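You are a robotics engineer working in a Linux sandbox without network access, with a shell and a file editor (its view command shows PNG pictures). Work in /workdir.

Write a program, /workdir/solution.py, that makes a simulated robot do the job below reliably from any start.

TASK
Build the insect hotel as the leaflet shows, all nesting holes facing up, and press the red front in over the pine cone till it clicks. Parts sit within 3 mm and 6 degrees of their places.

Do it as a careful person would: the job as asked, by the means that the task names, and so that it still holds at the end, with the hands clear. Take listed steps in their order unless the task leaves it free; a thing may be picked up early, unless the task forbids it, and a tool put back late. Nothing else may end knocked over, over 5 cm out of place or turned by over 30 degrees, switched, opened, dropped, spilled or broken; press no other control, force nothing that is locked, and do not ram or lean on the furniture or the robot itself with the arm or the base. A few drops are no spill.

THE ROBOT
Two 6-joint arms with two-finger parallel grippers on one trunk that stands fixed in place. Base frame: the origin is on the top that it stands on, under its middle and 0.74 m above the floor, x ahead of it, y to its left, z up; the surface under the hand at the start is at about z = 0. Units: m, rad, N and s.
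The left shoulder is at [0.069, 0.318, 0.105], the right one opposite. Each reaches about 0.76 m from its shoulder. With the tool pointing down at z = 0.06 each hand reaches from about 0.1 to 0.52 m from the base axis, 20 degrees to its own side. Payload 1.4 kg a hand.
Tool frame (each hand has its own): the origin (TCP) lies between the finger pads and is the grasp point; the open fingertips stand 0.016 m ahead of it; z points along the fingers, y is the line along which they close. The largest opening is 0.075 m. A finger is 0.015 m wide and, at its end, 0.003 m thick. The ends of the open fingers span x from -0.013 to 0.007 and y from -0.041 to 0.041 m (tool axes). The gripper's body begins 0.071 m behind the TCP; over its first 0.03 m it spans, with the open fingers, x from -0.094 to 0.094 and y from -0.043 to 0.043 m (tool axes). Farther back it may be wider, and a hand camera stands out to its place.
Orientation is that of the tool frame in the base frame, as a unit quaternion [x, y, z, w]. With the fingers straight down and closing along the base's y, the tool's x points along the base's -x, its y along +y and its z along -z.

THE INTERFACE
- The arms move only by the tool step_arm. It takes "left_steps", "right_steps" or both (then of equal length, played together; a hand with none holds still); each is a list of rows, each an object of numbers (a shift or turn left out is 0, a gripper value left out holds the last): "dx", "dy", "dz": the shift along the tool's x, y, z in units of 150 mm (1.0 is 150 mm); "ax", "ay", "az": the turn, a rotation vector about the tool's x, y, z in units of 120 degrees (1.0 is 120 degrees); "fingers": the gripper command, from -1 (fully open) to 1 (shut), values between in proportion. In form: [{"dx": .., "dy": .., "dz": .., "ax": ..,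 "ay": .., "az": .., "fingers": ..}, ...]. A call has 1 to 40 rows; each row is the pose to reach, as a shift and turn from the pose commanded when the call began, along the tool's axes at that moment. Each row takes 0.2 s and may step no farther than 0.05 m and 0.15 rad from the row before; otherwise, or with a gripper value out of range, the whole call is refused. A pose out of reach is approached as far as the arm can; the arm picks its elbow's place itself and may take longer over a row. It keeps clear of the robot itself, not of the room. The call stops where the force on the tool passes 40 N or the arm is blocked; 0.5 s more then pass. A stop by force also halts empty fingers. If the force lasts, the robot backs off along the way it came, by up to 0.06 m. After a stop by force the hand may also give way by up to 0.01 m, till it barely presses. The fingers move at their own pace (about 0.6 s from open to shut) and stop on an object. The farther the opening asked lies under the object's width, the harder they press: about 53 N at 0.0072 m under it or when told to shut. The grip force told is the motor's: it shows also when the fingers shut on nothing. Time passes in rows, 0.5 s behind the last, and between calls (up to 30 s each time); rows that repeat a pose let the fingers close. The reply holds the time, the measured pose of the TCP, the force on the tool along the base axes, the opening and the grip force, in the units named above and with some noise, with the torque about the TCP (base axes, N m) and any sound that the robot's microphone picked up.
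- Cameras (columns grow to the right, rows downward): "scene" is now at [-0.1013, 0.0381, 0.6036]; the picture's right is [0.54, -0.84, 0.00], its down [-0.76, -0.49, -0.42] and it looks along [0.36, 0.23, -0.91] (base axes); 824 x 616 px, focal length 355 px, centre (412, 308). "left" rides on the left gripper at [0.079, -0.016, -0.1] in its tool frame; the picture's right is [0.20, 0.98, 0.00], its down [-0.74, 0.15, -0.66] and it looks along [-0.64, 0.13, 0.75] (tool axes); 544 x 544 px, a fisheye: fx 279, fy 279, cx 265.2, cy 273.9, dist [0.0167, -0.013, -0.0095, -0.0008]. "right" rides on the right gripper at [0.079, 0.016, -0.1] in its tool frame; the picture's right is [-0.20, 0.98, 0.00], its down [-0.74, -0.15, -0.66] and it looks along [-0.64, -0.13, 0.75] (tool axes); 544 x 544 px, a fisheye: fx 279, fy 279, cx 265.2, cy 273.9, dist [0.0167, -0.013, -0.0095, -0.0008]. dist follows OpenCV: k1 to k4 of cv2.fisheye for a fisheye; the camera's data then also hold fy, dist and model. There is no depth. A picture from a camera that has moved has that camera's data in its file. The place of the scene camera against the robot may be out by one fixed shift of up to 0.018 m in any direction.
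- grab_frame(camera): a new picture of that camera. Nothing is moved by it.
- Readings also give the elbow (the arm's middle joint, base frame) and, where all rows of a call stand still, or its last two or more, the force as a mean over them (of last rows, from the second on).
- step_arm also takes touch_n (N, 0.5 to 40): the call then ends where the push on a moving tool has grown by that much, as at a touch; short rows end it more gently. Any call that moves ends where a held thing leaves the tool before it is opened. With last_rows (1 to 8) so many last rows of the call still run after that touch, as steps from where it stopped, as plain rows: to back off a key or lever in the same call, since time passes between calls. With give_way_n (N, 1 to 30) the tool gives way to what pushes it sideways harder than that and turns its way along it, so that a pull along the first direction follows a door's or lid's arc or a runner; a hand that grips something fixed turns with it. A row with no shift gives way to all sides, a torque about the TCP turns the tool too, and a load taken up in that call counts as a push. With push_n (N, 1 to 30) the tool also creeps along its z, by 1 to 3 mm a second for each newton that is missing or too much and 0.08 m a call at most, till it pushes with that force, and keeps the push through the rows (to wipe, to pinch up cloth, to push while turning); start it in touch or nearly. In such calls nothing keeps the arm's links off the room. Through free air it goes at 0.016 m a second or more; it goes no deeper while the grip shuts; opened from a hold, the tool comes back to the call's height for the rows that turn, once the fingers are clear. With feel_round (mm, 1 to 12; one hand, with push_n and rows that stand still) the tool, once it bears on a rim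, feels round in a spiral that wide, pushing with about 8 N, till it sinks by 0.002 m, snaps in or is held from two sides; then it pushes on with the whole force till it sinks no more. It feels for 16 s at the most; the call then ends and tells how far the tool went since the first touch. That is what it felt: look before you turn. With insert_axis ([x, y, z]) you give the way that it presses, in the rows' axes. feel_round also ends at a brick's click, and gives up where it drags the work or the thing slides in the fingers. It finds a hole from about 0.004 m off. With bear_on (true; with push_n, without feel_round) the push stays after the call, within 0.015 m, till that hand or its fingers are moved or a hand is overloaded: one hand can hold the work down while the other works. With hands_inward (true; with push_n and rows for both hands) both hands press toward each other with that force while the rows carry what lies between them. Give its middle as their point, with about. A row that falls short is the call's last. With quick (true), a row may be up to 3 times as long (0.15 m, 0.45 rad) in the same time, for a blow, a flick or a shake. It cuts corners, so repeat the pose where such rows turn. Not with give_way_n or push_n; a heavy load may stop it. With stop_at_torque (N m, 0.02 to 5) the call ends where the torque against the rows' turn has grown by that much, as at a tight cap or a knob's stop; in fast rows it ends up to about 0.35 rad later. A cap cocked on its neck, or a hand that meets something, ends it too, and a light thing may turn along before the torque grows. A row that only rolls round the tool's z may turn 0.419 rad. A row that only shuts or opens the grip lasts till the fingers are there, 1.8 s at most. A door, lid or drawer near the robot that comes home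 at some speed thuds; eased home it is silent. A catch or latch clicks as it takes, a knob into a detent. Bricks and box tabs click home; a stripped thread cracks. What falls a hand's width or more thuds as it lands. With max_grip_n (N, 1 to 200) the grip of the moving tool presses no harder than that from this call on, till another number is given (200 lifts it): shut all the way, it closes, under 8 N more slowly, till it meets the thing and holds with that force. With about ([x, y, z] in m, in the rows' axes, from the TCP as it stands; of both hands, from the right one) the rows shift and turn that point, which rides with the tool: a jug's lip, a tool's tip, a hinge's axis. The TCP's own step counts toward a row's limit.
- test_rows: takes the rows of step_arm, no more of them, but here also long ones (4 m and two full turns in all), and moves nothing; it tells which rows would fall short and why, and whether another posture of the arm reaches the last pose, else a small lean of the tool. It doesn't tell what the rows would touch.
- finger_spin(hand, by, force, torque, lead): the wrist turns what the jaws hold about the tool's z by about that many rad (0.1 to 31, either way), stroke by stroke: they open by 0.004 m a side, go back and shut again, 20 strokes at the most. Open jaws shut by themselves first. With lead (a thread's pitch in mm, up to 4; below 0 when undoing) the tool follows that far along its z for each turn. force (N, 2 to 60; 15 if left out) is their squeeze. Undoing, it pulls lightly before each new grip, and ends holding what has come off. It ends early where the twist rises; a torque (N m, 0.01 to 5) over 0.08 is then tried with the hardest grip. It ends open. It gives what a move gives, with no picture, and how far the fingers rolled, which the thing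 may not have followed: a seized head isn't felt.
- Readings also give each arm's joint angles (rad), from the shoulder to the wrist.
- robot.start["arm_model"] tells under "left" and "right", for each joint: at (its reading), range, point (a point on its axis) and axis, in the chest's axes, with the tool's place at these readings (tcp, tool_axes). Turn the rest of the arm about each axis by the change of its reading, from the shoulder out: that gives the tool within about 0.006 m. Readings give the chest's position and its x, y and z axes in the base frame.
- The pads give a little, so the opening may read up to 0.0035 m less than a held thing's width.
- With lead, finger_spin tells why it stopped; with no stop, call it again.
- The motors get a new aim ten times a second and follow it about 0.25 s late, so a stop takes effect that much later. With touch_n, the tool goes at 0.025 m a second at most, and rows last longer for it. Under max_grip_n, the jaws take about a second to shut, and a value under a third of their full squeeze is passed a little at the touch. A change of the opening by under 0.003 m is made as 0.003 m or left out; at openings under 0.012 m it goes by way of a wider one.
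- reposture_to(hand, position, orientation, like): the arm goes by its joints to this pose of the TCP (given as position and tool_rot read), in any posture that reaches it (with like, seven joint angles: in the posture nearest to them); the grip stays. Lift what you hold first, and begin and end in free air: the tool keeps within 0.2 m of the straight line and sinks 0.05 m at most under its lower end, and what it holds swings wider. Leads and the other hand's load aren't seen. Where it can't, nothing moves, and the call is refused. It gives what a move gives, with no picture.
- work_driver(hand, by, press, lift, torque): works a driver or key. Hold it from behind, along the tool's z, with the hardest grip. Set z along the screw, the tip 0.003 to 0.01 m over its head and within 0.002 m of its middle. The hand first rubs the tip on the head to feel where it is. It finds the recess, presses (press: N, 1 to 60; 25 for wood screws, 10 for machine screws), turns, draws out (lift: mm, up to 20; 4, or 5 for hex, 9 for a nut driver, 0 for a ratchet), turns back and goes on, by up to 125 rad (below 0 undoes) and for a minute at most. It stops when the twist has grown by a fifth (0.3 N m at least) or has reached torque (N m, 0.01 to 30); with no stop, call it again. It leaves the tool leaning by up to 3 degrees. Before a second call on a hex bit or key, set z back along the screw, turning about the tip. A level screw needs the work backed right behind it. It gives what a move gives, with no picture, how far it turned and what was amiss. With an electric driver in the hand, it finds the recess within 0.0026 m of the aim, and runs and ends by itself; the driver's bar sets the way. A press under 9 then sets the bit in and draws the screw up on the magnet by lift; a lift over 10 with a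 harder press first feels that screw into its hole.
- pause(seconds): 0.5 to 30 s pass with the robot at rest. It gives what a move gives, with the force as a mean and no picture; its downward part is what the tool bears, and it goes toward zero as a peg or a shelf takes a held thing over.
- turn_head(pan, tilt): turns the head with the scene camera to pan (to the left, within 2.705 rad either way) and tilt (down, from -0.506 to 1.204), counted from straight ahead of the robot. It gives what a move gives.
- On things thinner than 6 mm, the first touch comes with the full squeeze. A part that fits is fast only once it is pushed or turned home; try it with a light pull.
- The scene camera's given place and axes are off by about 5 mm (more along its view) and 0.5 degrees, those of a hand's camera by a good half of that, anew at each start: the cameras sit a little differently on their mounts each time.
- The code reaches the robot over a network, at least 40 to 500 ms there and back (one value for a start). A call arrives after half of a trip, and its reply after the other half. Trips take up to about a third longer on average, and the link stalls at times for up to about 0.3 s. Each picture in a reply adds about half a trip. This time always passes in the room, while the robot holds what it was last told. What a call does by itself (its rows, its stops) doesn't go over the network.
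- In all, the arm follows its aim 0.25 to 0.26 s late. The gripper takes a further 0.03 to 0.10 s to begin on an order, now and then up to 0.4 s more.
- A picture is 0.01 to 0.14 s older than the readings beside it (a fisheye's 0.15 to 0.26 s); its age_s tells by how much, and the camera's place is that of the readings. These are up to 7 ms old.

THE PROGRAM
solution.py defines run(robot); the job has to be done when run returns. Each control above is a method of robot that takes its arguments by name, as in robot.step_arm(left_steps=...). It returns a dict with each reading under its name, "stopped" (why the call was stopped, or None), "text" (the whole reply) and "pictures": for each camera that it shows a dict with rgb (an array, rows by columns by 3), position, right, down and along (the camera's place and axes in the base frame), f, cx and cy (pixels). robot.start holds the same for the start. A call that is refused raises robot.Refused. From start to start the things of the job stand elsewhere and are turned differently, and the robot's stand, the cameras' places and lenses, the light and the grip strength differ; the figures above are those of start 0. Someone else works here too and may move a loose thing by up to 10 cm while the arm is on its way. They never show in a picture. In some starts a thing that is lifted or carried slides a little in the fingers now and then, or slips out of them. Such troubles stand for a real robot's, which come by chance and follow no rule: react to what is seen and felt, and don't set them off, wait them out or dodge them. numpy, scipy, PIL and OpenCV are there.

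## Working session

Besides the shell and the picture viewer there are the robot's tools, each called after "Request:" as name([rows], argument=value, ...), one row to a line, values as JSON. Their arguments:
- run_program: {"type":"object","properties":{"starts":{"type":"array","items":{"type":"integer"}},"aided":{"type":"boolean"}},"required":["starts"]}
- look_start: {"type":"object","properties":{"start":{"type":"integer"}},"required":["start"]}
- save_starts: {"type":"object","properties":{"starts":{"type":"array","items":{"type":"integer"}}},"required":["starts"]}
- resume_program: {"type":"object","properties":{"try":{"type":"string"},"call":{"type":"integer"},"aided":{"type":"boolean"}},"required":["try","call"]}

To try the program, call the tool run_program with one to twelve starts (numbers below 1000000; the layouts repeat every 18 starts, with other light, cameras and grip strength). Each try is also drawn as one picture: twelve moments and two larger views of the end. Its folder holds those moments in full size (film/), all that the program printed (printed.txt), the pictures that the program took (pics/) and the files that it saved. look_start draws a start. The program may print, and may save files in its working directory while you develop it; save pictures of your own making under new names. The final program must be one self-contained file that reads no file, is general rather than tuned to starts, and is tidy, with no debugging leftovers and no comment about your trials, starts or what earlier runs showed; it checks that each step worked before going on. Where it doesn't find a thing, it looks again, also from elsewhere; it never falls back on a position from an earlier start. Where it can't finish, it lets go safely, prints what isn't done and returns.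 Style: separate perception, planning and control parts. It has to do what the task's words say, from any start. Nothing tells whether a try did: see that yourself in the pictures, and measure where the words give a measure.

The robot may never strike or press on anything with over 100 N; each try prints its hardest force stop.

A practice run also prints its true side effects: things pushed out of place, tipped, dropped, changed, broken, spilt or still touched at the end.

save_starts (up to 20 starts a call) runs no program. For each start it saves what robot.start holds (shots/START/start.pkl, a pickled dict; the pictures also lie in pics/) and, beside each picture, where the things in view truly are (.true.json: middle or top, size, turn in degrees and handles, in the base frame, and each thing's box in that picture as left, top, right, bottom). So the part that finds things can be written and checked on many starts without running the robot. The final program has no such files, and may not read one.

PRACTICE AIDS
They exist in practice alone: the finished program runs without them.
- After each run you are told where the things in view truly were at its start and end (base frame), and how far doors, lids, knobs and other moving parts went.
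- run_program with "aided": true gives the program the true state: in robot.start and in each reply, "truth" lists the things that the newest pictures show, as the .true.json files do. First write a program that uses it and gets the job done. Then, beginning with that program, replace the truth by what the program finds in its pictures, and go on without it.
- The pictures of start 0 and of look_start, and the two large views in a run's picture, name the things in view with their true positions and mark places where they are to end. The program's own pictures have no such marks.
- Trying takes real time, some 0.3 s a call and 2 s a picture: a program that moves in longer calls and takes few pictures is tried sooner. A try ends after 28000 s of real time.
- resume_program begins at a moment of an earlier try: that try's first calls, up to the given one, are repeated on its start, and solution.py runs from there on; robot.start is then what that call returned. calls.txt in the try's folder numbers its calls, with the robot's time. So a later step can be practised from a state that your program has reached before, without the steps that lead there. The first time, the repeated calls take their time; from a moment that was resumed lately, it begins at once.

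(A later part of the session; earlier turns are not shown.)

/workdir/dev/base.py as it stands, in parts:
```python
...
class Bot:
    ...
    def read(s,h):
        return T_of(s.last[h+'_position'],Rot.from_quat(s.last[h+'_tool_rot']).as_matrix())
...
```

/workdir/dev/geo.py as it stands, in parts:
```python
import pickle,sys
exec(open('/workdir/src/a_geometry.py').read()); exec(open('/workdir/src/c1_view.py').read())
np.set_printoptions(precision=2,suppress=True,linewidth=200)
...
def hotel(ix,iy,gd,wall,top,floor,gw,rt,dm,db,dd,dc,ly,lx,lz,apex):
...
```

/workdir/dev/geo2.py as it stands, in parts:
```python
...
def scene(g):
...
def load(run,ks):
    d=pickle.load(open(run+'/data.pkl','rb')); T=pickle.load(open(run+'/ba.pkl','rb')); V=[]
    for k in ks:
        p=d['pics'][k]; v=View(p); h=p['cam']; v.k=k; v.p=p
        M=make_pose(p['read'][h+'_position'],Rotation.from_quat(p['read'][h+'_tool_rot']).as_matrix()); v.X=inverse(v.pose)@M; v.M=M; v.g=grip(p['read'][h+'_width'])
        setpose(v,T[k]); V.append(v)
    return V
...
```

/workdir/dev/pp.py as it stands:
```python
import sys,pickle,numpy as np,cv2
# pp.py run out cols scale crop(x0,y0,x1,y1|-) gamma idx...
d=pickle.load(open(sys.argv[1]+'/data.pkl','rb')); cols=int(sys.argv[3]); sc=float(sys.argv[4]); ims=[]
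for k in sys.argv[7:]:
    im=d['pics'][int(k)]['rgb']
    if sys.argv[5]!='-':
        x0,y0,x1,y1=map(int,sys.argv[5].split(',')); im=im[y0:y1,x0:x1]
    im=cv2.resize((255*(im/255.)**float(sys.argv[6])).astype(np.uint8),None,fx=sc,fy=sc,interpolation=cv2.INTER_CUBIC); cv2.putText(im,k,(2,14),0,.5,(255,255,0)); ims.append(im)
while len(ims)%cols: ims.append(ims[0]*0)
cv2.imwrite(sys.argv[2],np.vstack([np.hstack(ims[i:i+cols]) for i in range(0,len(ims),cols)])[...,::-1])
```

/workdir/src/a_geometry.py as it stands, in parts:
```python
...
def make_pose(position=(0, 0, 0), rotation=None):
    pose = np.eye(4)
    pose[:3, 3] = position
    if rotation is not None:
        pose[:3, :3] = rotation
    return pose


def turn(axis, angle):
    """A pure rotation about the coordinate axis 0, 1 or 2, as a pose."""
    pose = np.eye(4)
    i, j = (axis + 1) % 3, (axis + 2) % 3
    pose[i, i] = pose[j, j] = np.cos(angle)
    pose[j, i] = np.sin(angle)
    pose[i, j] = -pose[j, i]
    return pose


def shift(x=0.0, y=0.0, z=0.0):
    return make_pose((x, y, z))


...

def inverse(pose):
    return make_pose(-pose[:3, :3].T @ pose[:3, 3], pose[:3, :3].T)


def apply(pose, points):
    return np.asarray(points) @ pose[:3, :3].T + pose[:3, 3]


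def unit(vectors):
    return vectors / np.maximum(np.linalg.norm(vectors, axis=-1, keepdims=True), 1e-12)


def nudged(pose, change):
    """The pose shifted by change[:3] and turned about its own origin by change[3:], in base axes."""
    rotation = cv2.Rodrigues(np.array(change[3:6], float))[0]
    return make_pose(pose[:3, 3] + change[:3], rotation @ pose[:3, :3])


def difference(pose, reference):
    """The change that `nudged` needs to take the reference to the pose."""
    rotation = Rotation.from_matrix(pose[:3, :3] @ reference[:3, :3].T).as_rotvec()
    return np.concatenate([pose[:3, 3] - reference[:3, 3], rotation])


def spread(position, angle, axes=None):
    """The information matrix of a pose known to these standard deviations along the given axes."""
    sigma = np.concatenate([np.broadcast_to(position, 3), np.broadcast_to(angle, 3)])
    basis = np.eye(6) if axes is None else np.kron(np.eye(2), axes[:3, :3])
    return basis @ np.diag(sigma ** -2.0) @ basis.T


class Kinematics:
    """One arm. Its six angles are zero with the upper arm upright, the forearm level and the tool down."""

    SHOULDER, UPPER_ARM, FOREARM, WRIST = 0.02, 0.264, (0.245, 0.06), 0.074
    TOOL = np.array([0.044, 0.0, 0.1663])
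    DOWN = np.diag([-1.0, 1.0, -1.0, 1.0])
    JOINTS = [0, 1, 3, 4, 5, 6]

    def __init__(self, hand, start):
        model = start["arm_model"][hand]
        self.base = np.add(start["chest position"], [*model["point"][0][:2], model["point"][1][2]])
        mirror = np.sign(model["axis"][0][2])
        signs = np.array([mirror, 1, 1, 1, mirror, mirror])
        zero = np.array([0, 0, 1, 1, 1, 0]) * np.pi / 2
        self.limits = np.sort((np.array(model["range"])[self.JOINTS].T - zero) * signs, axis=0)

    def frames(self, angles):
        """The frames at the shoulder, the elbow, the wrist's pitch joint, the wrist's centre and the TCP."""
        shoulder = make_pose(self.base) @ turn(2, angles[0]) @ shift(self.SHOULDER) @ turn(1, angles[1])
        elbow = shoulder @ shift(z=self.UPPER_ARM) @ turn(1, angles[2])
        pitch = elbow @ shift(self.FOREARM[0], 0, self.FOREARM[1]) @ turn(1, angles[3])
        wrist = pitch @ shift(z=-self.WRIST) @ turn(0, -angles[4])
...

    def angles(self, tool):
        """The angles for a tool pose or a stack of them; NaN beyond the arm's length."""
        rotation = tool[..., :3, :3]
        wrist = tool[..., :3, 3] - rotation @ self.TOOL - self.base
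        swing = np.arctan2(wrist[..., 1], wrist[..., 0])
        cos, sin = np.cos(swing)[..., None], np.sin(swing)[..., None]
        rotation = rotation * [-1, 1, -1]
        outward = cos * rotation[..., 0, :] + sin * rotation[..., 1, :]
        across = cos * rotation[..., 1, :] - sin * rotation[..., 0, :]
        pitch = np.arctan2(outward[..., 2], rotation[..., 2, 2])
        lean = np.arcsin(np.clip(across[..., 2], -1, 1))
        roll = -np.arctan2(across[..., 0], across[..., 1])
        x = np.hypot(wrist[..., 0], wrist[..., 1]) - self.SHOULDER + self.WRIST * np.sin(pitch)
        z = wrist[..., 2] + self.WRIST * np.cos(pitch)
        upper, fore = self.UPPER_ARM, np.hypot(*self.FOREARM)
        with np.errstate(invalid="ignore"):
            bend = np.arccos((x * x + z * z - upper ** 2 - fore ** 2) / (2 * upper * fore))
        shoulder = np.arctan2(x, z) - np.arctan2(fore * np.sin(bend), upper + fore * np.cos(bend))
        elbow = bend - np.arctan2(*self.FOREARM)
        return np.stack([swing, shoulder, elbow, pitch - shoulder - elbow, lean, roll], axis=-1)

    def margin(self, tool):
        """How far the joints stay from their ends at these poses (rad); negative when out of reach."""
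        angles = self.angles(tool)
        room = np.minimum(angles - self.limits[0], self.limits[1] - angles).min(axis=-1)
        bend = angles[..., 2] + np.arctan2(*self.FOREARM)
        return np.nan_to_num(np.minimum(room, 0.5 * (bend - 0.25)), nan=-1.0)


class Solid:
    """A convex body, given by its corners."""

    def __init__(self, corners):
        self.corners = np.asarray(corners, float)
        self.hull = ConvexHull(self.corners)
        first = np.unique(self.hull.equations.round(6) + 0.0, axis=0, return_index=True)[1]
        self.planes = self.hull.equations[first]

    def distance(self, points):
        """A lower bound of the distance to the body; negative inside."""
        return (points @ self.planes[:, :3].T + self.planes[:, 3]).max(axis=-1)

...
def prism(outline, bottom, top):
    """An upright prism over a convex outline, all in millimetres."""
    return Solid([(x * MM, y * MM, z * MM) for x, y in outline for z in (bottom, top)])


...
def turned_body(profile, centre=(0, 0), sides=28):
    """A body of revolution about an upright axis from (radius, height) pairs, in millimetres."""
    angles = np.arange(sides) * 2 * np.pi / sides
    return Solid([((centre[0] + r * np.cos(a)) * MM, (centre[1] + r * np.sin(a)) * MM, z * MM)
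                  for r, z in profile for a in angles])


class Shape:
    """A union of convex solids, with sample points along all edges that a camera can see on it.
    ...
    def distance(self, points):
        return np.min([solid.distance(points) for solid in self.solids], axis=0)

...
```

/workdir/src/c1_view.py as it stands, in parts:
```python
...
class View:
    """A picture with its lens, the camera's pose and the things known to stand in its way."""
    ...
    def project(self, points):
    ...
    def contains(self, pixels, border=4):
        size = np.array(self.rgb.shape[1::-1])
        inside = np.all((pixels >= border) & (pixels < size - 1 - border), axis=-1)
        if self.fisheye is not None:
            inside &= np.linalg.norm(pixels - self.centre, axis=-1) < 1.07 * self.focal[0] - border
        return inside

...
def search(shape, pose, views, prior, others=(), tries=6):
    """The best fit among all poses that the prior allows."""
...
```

```bash
cd /workdir
python - <<'EOF'
s=open('src/a_geometry.py').read()
a=s.index('def turn(axis'); b=s.index('def shift(')
s=s[:a]+'''def turn(axis, angle):
    """A pure rotation about the coordinate axis 0, 1 or 2, as a pose; a stack of them for many angles."""
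    pose = np.tile(np.eye(4), (*np.shape(angle), 1, 1))
    i, j = (axis + 1) % 3, (axis + 2) % 3
    pose[..., i, i] = pose[..., j, j] = np.cos(angle)
    pose[..., j, i] = np.sin(angle)
    pose[..., i, j] = -pose[..., j, i]
    return pose


'''+s[b:]
a=s.index('def inverse('); b=s.index('def unit(')
s=s[:a]+'''def inverse(pose):
    return np.linalg.inv(pose)


def apply(pose, points):
    """The points carried by a pose, or by each of a stack of poses."""
    origin = pose[:3, 3] if pose.ndim == 2 else pose[..., None, :3, 3]
    return np.asarray(points) @ np.swapaxes(pose[..., :3, :3], -1, -2) + origin


'''+s[b:]
a=s.index('def nudged('); b=s.index('    def angles(self, tool)')
s=s[:a]+'''def nudged(pose, change):
    """The pose shifted by change[:3] and turned about its own origin by change[3:], in base axes."""
    change = np.asarray(change, float)
    result = pose + np.zeros((*change.shape[:-1], 4, 4))
    result[..., :3, :3] = Rotation.from_rotvec(change[..., 3:]).as_matrix() @ pose[..., :3, :3]
    result[..., :3, 3] += change[..., :3]
    return result


def difference(pose, reference):
    """The change that `nudged` needs to take the reference to the pose."""
    rotation = Rotation.from_matrix(pose[..., :3, :3] @ np.swapaxes(reference[..., :3, :3], -1, -2))
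    return np.concatenate([pose[..., :3, 3] - reference[..., :3, 3], rotation.as_rotvec()], axis=-1)


def gap(pose, reference):
    """The distance and the angle between two poses."""
    change = difference(pose, reference)
    return np.linalg.norm(change[..., :3], axis=-1), np.linalg.norm(change[..., 3:], axis=-1)


def spread(position, angle, axes=None):
    """The information matrix of a pose known to these standard deviations along the given axes."""
    sigma = np.concatenate([np.broadcast_to(position, 3), np.broadcast_to(angle, 3)])
    basis = np.eye(6) if axes is None else np.kron(np.eye(2), axes[:3, :3])
    return basis @ np.diag(sigma ** -2.0) @ basis.T


def carried(information, source, target):
    """What is known about the source pose, as information about a target pose that is rigid with it."""
    lever = np.eye(6)
    lever[:3, 3:] = np.cross(np.eye(3), source[:3, 3] - target[:3, 3]).T
    return lever.T @ information @ lever


class Kinematics:
    """One arm. Its six angles are zero with the upper arm upright, the forearm level and the tool down."""

    SHOULDER, UPPER_ARM, FOREARM, WRIST = 0.02, 0.264, (0.245, 0.06), 0.074
    TOOL = np.array([0.044, 0.0, 0.1663])
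    AXES = [(2, 1), (1, 1), (1, 1), (1, 1), (0, -1), (2, -1)]
    JOINTS = [0, 1, 3, 4, 5, 6]

    def __init__(self, hand, start):
        model = start["arm_model"][hand]
        self.base = np.add(start["chest position"], [*model["point"][0][:2], model["point"][1][2]])
        mirror = np.sign(model["axis"][0][2])
        signs = np.array([mirror, 1, 1, 1, mirror, mirror])
        zero = np.array([0, 0, 1, 1, 1, 0]) * np.pi / 2
        self.limits = np.sort((np.array(model["range"])[self.JOINTS].T - zero) * signs, axis=0)
        self.links = np.array([make_pose(self.base), shift(self.SHOULDER), shift(z=self.UPPER_ARM),
                               shift(self.FOREARM[0], 0, self.FOREARM[1]), shift(z=-self.WRIST), shift(),
                               turn(1, np.pi) @ make_pose(self.TOOL)])

    def frames(self, angles, links=None):
        """The frames in which the six joints turn, then the tool's, for one posture or a stack of them."""
        links = self.links if links is None else links
        frames = [links[0] + np.zeros((*angles.shape[:-1], 4, 4))]
        for joint, (axis, sign) in enumerate(self.AXES):
            frames.append(frames[-1] @ turn(axis, sign * angles[..., joint]) @ links[joint + 1])
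        return np.stack(frames, axis=-3)

    def tool(self, angles):
        return self.frames(angles)[..., -1, :, :]

    def axes(self, frames):
        return np.stack([sign * frames[..., joint, :3, axis] for joint, (axis, sign) in enumerate(self.AXES)], axis=-2)

    def torques(self, angles, point, force):
        """The joint torques with which the arm exerts this force at this point."""
        frames = self.frames(angles)
        return np.sum(np.cross(point - frames[:6, :3, 3], force) * self.axes(frames), axis=-1)

'''+s[b:]
a=s.index('    def margin(self, tool)'); b=s.index('class Solid')
s=s[:a]+'''    def margin(self, angles):
        """How far the joints stay from their ends and the elbow from stretching (rad); negative when beyond."""
        room = np.minimum(angles - self.limits[0], self.limits[1] - angles).min(axis=-1)
        bend = angles[..., 2] + np.arctan2(*self.FOREARM)
        return np.nan_to_num(np.minimum(room, 0.5 * (bend - 0.25)), nan=-1.0)


'''+s[b:]
open('src/a_geometry.py','w').write(s)
EOF
python dev/pp.py runs/005_start9 view/a.png 4 1.3 60,0,360,300 0.8 0 2 4 8; python dev/pp.py runs/005_start2 view/b.png 4 1.3 160,60,460,360 0.8 8 15 4 2; python -c "
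import cv2,numpy as np; cv2.imwrite('view/a.png',np.vstack([cv2.imread('view/a.png'),cv2.imread('view/b.png')]))"
```

```text
(no output)
```

View /workdir/view/a.png

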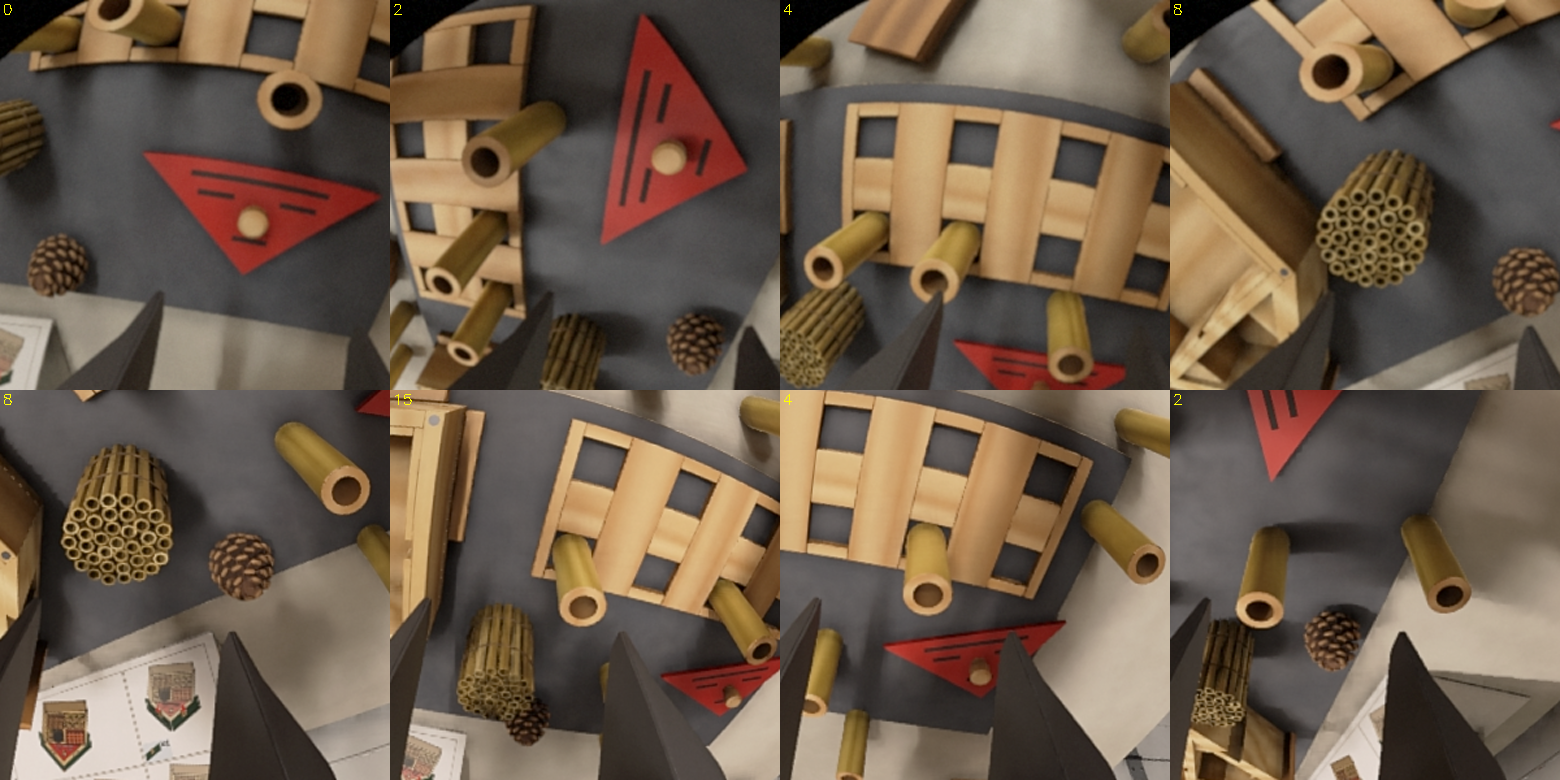

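```bash
cd /workdir && cat > src/b_kit.py <<'EOF'


# =============================================================================
# The shapes of the gripper and of the kit, in millimetres
# =============================================================================

SIDES = (1, -1)
FULL_OPENING = 75 * MM
PINCH = shift(-1 * MM, 0, 8 * MM)


def finger_solids(opening, sections):
    """Both fingers from their cross-sections: (z, front x, back x, inner y, outer y)."""
    half = opening / 2 / MM
    return [Solid(MM * np.array([(x, side * (half + y), z) for z, front, back, inner, outer in pair
                                 for x in (front, back) for y in (inner, outer)]))
            for side in SIDES for pair in zip(sections, sections[1:])]


FINGER_LOOKS = [(12.5, 7.5, -8, 0, 1.9), (-13.8, 7.5, -27.9, 0.1, 6.4), (-48.5, 7.5, -54, 1.7, 20.6)]
FINGER_BULK = [(15, 7.5, -8, 0, 2.5), (-12, 7.5, -36, 0, 6.5), (-56, 7.5, -92, 0, 24)]
FINGER_RAIL = Shape([box((-100, 10), (-70, 70), (-90, -54))], spacing=1)
PALM = box((-97, 7), (-43, 43), (-100, -56))
CAMERA_BOX = Solid(MM * np.array([(x, y, z) for x, z in ((77, -100), (93, -84), (108, -98), (92, -115))
                                  for y in (-38, 38)]))
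CAMERA_BRACKET = box((-15, 92), (-20, 20), (-125, -105))

MAT_TOP, FLOOR, RIM, APEX, GABLE_BASE = 12, 20, 72, 158.1, 67
ROOF_WALL, DOVETAIL = 14.2, 74.2


def along_roof(side, from_apex, inward):
    """A point of the hotel's left (1) or right (-1) roof wall."""
    return APEX - (from_apex + inward) / 2 ** 0.5, side * (from_apex - inward) / 2 ** 0.5


def hotel_shape():
    """The frame. Its origin lies on the table under the middle of its box, x points to the gable."""
    walls, length, inner_apex = (FLOOR, RIM), (APEX - GABLE_BASE) * 2 ** 0.5, APEX - ROOF_WALL * 2 ** 0.5
    solids = [prism([(-67, -91), (-67, 91), (67, 91), (67, -91), (APEX, 0)], MAT_TOP, FLOOR),
              prism([(126, inner_apex - 126), (126, 126 - inner_apex), (inner_apex, 0)], 13, 66),
              prism([(APEX, 0), (APEX + 6.4, 6.4), (APEX + 6.4, -6.4), (APEX + 12.8, 0)], MAT_TOP, 91.5)]
    for side in SIDES:
        solids += [box((59 * side, 67 * side), (-91, 91), walls), box((-59, 59), (83 * side, 91 * side), walls),
                   prism([(67, 40 * side), (67, (inner_apex - 67) * side), (inner_apex - 40, 40 * side)], 13, 66)]
        for half in SIDES:
            solids += [box((55 * side, 66 * side), (5 * half, 90 * half), walls),
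                       box((5 * half, 66 * half), (79 * side, 90 * side), walls)]
        for outline in ([(7, 7), (ROOF_WALL, ROOF_WALL), (length - ROOF_WALL, ROOF_WALL), (length - 7, 7)],
                        [(0, 0), (7, 7), (DOVETAIL - 13.5, 7), (DOVETAIL - 10, 0)],
                        [(length, 0), (length - 7, 7), (DOVETAIL + 13.5, 7), (DOVETAIL + 10, 0)]):
            solids.append(prism([along_roof(side, *point) for point in outline], *walls))
    return Shape(solids)


def tray_shape():
    """The mat with the hotel's jig, the tube rack and the stands for the boards, in the jig's axes."""
    solids = [box((-84, 195), (-400, 400), (0, MAT_TOP)), box((-78.5, -68.5), (-79, 79), (MAT_TOP, 24))]
    solids += [box(xs, (149, 371), (MAT_TOP, 19)) for xs in ((-71, -63), (-37, -3), (23, 31))]
    solids += [box((-70, 30), ys, (MAT_TOP, 19)) for ys in ((149, 157), (183, 217), (243, 277), (303, 337), (363, 371))]
    for side in SIDES:
        solids.append(box((-64, 15), (92.5 * side, 102.5 * side), (MAT_TOP, 24)))
        solids += [box(xs, (y + 5.3 * side, y + 15.3 * side), (MAT_TOP, 23))
                   for xs in ((53, 72), (138, 157)) for y in (-165, -225, -290, -355)]
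    return Shape(solids, spacing=5 * MM)


HOTEL, TRAY = hotel_shape(), tray_shape()
TABLE_TOP = box((-400, 290), (-660, 620), (-1, 1))
BACKDROP = [box((255 + 0.45 * height, 600), (-700, 700), (0, height + 30)) for height in range(0, 330, 30)]

UPRIGHT, ON_ITS_SIDE, ON_ITS_FACE, UPSIDE_DOWN = np.eye(4), turn(1, np.pi / 2), turn(0, np.pi / 2), turn(0, np.pi)


class Kind:
    """A sort of part. In its own axes z is up as it sits in the hotel.

    `colour` is a range of hue (degrees) and the least saturation, `turns` the number of its
    symmetries about z, `rests` the ways in which it can lie. Each of its `grips` is a closing axis,
    the width across it, the point to pinch and a cost; the tool may come from any side.
    """

    def __init__(self, name, shape, colour, turns, rests, grips, squeeze=200):
        self.name, self.shape, self.colour, self.rests, self.squeeze = name, shape, colour, rests, squeeze
        self.round = turns > 2
        self.symmetries = turn(2, np.arange(turns) * 2 * np.pi / turns)
        self.bottom, self.top = shape.corners[:, 2].min(), shape.corners[:, 2].max()
        pitches = np.arange(-180, 180, 10) * DEG
        closing = {0: turn(2, np.pi / 2), 1: np.eye(4), 2: turn(0, np.pi / 2)}
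        grasps = [(make_pose(MM * np.array(point)) @ closing[axis] @ turn(2, yaw) @ turn(1, np.pi - pitch) @ inverse(PINCH),
                   width * MM, cost)
                  for axis, width, point, cost, yaws in grips
                  for yaw in np.arange(yaws) * 2 * np.pi / yaws for pitch in pitches]
        grasps = [grasp for grasp in grasps if self._fits_the_hand(grasp[0])]
        self.grasps, self.widths, self.grasp_costs = (np.array(column) for column in zip(*grasps))

    def _fits_the_hand(self, grasp):
        points = apply(inverse(grasp), self.shape.points)
        return min(solid.distance(points).min() for solid in (PALM, CAMERA_BOX)) > 8 * MM


def block_shape(xs, ys, holes):
    return Shape([box((-xs / 2, xs / 2), (-ys / 2, ys / 2), (-34, 34))], holes)


def divider_kind(name, length, notch):
    """A divider with its notch in the upper (1) or the lower (-1) half."""
    solids = [box((-length / 2, length / 2), (-4.7, 4.7), (-26 * notch, 0))]
    solids += [box((5 * side, length / 2 * side), (-4.7, 4.7), (0, 26 * notch)) for side in SIDES]
    grips = [(1, 9.4, (x, 0, 10), abs(x) / 60, 1) for x in ((-20, 20, -42, 42) if notch > 0 else (0, -55, 55))]
    grips += [(2, 52, (x, 3, 0), 1, 2) for x in (-35, 35)]
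    return Kind(name, Shape(solids), WOOD, 2, [UPRIGHT, ON_ITS_FACE], grips)


def front_shape():
    slots = [(9.3, -39.5, 39.5), (20.2, 13, 34.5), (20.2, -34.5, -13), (45.9, -10.6, 10.6)]
    return Shape([prism([(-29, -70), (-29, 70), (41, 0)], -3, 3), turned_body([(5, 3), (8, 21)], sides=16)]
                 + [box((x - 30.9, x - 27.1), ys, (0, 3.05)) for x, *ys in slots])


def board_shape():
    return Shape([box((-72.5, 72.5), (-4.3, 4.3), (-39.5, 39.5)),
                  prism([(-9.75, -4.3), (9.75, -4.3), (-13.25, -11.3), (13.25, -11.3)], -31.5, 20)])


WOOD = (20, 40, 0.25)
TUBE = Kind("bamboo tube", Shape([turned_body([(11.8, -34), (11.8, 34)])], [(0, 0, 34, 6.8)]),
            (42, 62, 0.3), 24, [UPRIGHT, ON_ITS_SIDE],
            [(1, 24, (0, 0, 28), 0, 1), (1, 24, (0, 0, 18), 0.2, 1), (1, 24, (0, 0, -18), 0.2, 1)])
BLOCK = Kind("drilled block",
             block_shape(49, 24, [(x * side, -5.5 * side, 34, radius) for side in SIDES
                                  for x, radius in ((-17, 2.6), (-4, 3.6), (8, 2.1), (18, 1.7))]),
             WOOD, 2, [UPRIGHT, ON_ITS_SIDE, ON_ITS_FACE],
             [(0, 49, (0, 0, 28), 0, 1), (0, 49, (0, 0, -18), 0.3, 1), (1, 24, (0, 0, 28), 0, 1)]
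             + [(1, 24, (12 * side, 0, z), 0.4, 1) for side in SIDES for z in (22, -18)])
BRICK = Kind("nesting brick",
             block_shape(49, 73, [(11.6 * (i - 1.5), 11.6 * (j - 2.5), 34, 2.75) for i in range(4) for j in range(6)]),
             (8, 21, 0.3), 2, [UPRIGHT, ON_ITS_SIDE, ON_ITS_FACE],
             [(0, 49, (0, 0, 27), 0, 1), (0, 49, (0, 0, 14), 0.3, 1), (2, 68, (0, 0, 0), 1, 2)]
             + [(0, 49, (0, 16 * side, 16), 0.4, 1) for side in SIDES])
BUNDLE = Kind("reed bundle", Shape([turned_body([(23.5, -34), (23.5, 34)])]), (36, 60, 0.25), 24,
              [UPRIGHT, ON_ITS_SIDE], [(1, 47.5, (0, 0, 27), 0, 1), (1, 47.5, (0, 0, -15), 0.3, 1)])
CONE = Kind("pine cone",
            Shape([turned_body([(10, -20.5), (18, -14), (20.5, -4), (19, 6), (14, 15), (7, 20.5)], sides=16)]),
            (10, 36, 0.2), 24, [UPRIGHT], [(1, 42, (0, 0, 0), 0, 1)], squeeze=20)
SHORT_DIVIDER, LONG_DIVIDER = divider_kind("short divider", 117, 1), divider_kind("long divider", 165, -1)
FRONT = Kind("red front", front_shape(), (-12, 9, 0.45), 1, [UPRIGHT], [(1, 15, (0, 0, 16), 0, 12)])
BOARD = Kind("roof board", board_shape(), (80, 170, 0.2), 1, [UPRIGHT, turn(0, -np.pi / 2), turn(0, np.pi / 2)],
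             [(1, 8.6, (x, 0, z), abs(x) / 80, 2) for x, z in ((0, 31), (-45, 28), (45, 28))])
KINDS = [FRONT, BOARD, BRICK, LONG_DIVIDER, SHORT_DIVIDER, BUNDLE, TUBE, BLOCK, CONE]
EOF
cat > dev/lib.py <<'EOF'
import glob,pickle,sys,time,json,os
os.environ.setdefault('OMP_NUM_THREADS','1'); os.environ.setdefault('OPENBLAS_NUM_THREADS','1')
for _f in sorted(glob.glob('/workdir/src/*.py')): exec(compile(open(_f).read(),_f,'exec'))
np.set_printoptions(precision=2,suppress=True,linewidth=200)
OFF={0:(.35,.25),1:(.4,.2),7:(.4,.2),13:(.4,.2),4:(.4,.1),8:(.4,.1),11:(.4,.1),12:(.4,.1),16:(.4,-.05),10:(.4,-.1),6:(.4,-.2)}
def true_hotel(s): o=OFF.get(s%18,(.4,0)); return shift(o[0]-.105,o[1]+.02)
BYNAME={k.name:k for k in KINDS}
def draw(v,items,sc=1,gam=1):
    im=cv2.resize((255*(v.rgb/255.)**gam).astype(np.uint8),None,fx=sc,fy=sc,interpolation=cv2.INTER_CUBIC)
    for n,it in enumerate(items):
        for u in v.outline(*it)[2]: cv2.circle(im,tuple((((u+.5)*sc-.5)*16).round().astype(int)),8,[(0,255,255),(255,0,255),(0,255,0),(0,0,255)][n%4],-1,cv2.LINE_AA,4)
    return np.ascontiguousarray(im[...,::-1])
def sheet(ims,cols,out='/workdir/view/a.png'):
    h,w=max(i.shape[0] for i in ims),max(i.shape[1] for i in ims); ims=[np.pad(i,((0,h-i.shape[0]),(0,w-i.shape[1]),(0,0))) for i in ims]
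    while len(ims)%cols: ims.append(ims[0]*0)
    cv2.imwrite(out,np.vstack([np.hstack(ims[i:i+cols]) for i in range(0,len(ims),cols)]))
EOF
cat > dev/t.py <<'EOF'
import sys; sys.path.insert(0,'dev')
from lib import *
for k in KINDS: print(k.name,len(k.shape.points),len(k.grasps),end='; ')
print(len(TRAY.points),len(HOTEL.points))
B=Shape(HOTEL.solids+TRAY.solids,spacing=5*MM); R={}
for s in range(18):
    st=pickle.load(open(f'shots/{s}/start.pkl','rb')); v=View(st['pictures']['scene']); H=true_hotel(s)
    f=search(B,H,[v],spread(.012,.01)); v.pose=H@inverse(f.pose)@v.pose
    pts=apply(H,np.array([(x,y,0) for x in(-130,-110) for y in range(-400,400,10)])*MM); px=v.project(pts); px=px[v.contains(px)].astype(int); w=np.median(v.rgb[px[:,1],px[:,0]],0)
    hsv=cv2.cvtColor((cv2.GaussianBlur(v.rgb.astype(np.float32),(0,0),.8)/w).astype(np.float32),cv2.COLOR_RGB2HSV); hsv[...,0]=(hsv[...,0]+60)%360-60
    print(s,'%.2f'%f.support,w,end=' | ')
    tr=json.load(open(glob.glob(f'shots/{s}/pics/*scene.true.json')[0])); tr=tr if isinstance(tr,list) else tr['things']
    items=[(t['name'],np.array(t['centre'])+np.random.uniform(-1,1,(60,3))*([.006,.006,.008] if t['name'][-4:] not in('ider','oard') else [.05,.002,.0])+[0,0,.02*(t['name'][-4:] in('ider','oard'))]) for t in tr if 'centre' in t]
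    items+=[('hotel',apply(H,np.random.uniform(-1,1,(200,3))*[.05,.07,0]+[0,0,.06])),('rack',apply(H,np.random.uniform(-1,1,(60,3))*[.01,.1,0]+[-.02,.26,.02])),('mat',apply(H,np.random.uniform(-1,1,(60,3))*[.1,.01,0]+[.05,-.13,.012]))]
    for n,P in items:
        px=v.project(P).round().astype(int)
        if v.contains(px).all(): R.setdefault(n,[]).append(np.median(hsv[px[:,1],px[:,0]],0))
print()
for n,a in R.items():
    a=np.array(a); a=a[(a[:,1]>.17)|(n=='mat')]; print('%-15s'%n,len(a),*np.percentile(a,[0,10,50,90,100],axis=0).T)
EOF
python dev/t.py
```

```text
red front 446 362; roof board 372 90; nesting brick 396 181; long divider 346 170; short divider 282 213; reed bundle 756 63; bamboo tube 714 102; drilled block 230 210; pine cone 416 36; 1694 1322
0 0.70 [164.  166.5 156. ] | 1 0.74 [186.5 181.5 165.5] | 2 0.74 [182.  160.  134.5] | 3 0.73 [204. 196. 185.] | 4 0.65 [159.5 147.  133.5] | 5 0.74 [182. 167. 142.] | 6 0.66 [187.5 177.  158. ] | 7 0.64 [202.  183.5 162. ] | 8 0.69 [211. 209. 191.] | 9 0.68 [145.  129.5 111. ] | 10 0.71 [196.5 185.5 161. ] | 11 0.76 [186. 175. 161.] | 12 0.62 [164. 141. 119.] | 13 0.74 [203. 189. 170.] | 14 0.74 [204.  196.5 178. ] | 15 0.63 [131.  120.  105.5] | 16 0.73 [160.  146.5 135.5] | 17 0.72 [192. 184. 162.] | 
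short divider   18 [34.36 36.07 38.42 41.23 45.99] [0.25 0.27 0.33 0.37 0.38] [1.05 1.06 1.15 1.22 1.29]
long divider    18 [33.57 35.47 40.23 44.42 58.77] [0.19 0.25 0.3  0.34 0.41] [0.8  1.05 1.18 1.23 1.29]
bamboo tube     118 [ 41.71  44.06  47.84  58.98 217.26] [0.17 0.4  0.54 0.61 0.73] [0.36 0.7  0.96 1.18 1.91]
drilled block   54 [24.19 27.84 29.69 31.55 35.21] [0.21 0.45 0.53 0.6  0.69] [0.31 0.62 0.81 0.91 1.07]
nesting brick   14 [15.2  15.86 17.47 19.89 20.95] [0.29 0.52 0.56 0.65 0.72] [0.63 0.69 1.01 1.15 1.16]
reed bundle     18 [41.   41.81 43.29 47.39 56.42] [0.32 0.4  0.48 0.56 0.61] [0.41 0.59 0.71 0.84 0.97]
pine cone       18 [21.6  24.96 26.45 29.5  32.04] [0.32 0.36 0.42 0.47 0.52] [0.19 0.33 0.45 0.5  0.52]
hotel           18 [35.11 36.02 37.85 39.96 40.79] [0.35 0.36 0.39 0.45 0.63] [0.72 0.85 0.97 1.04 1.1 ]
rack            16 [32.4  33.62 37.26 40.05 47.54] [0.29 0.35 0.39 0.45 0.49] [0.87 0.91 1.08 1.16 1.17]
mat             18 [214.43 218.3  219.9  224.89 228.4 ] [0.08 0.13 0.2  0.23 0.27] [0.21 0.4  0.5  0.58 0.62]
roof board      4 [110.56 114.82 125.45 140.51 146.66] [0.33 0.34 0.37 0.39 0.39] [0.21 0.21 0.23 0.46 0.55]
```

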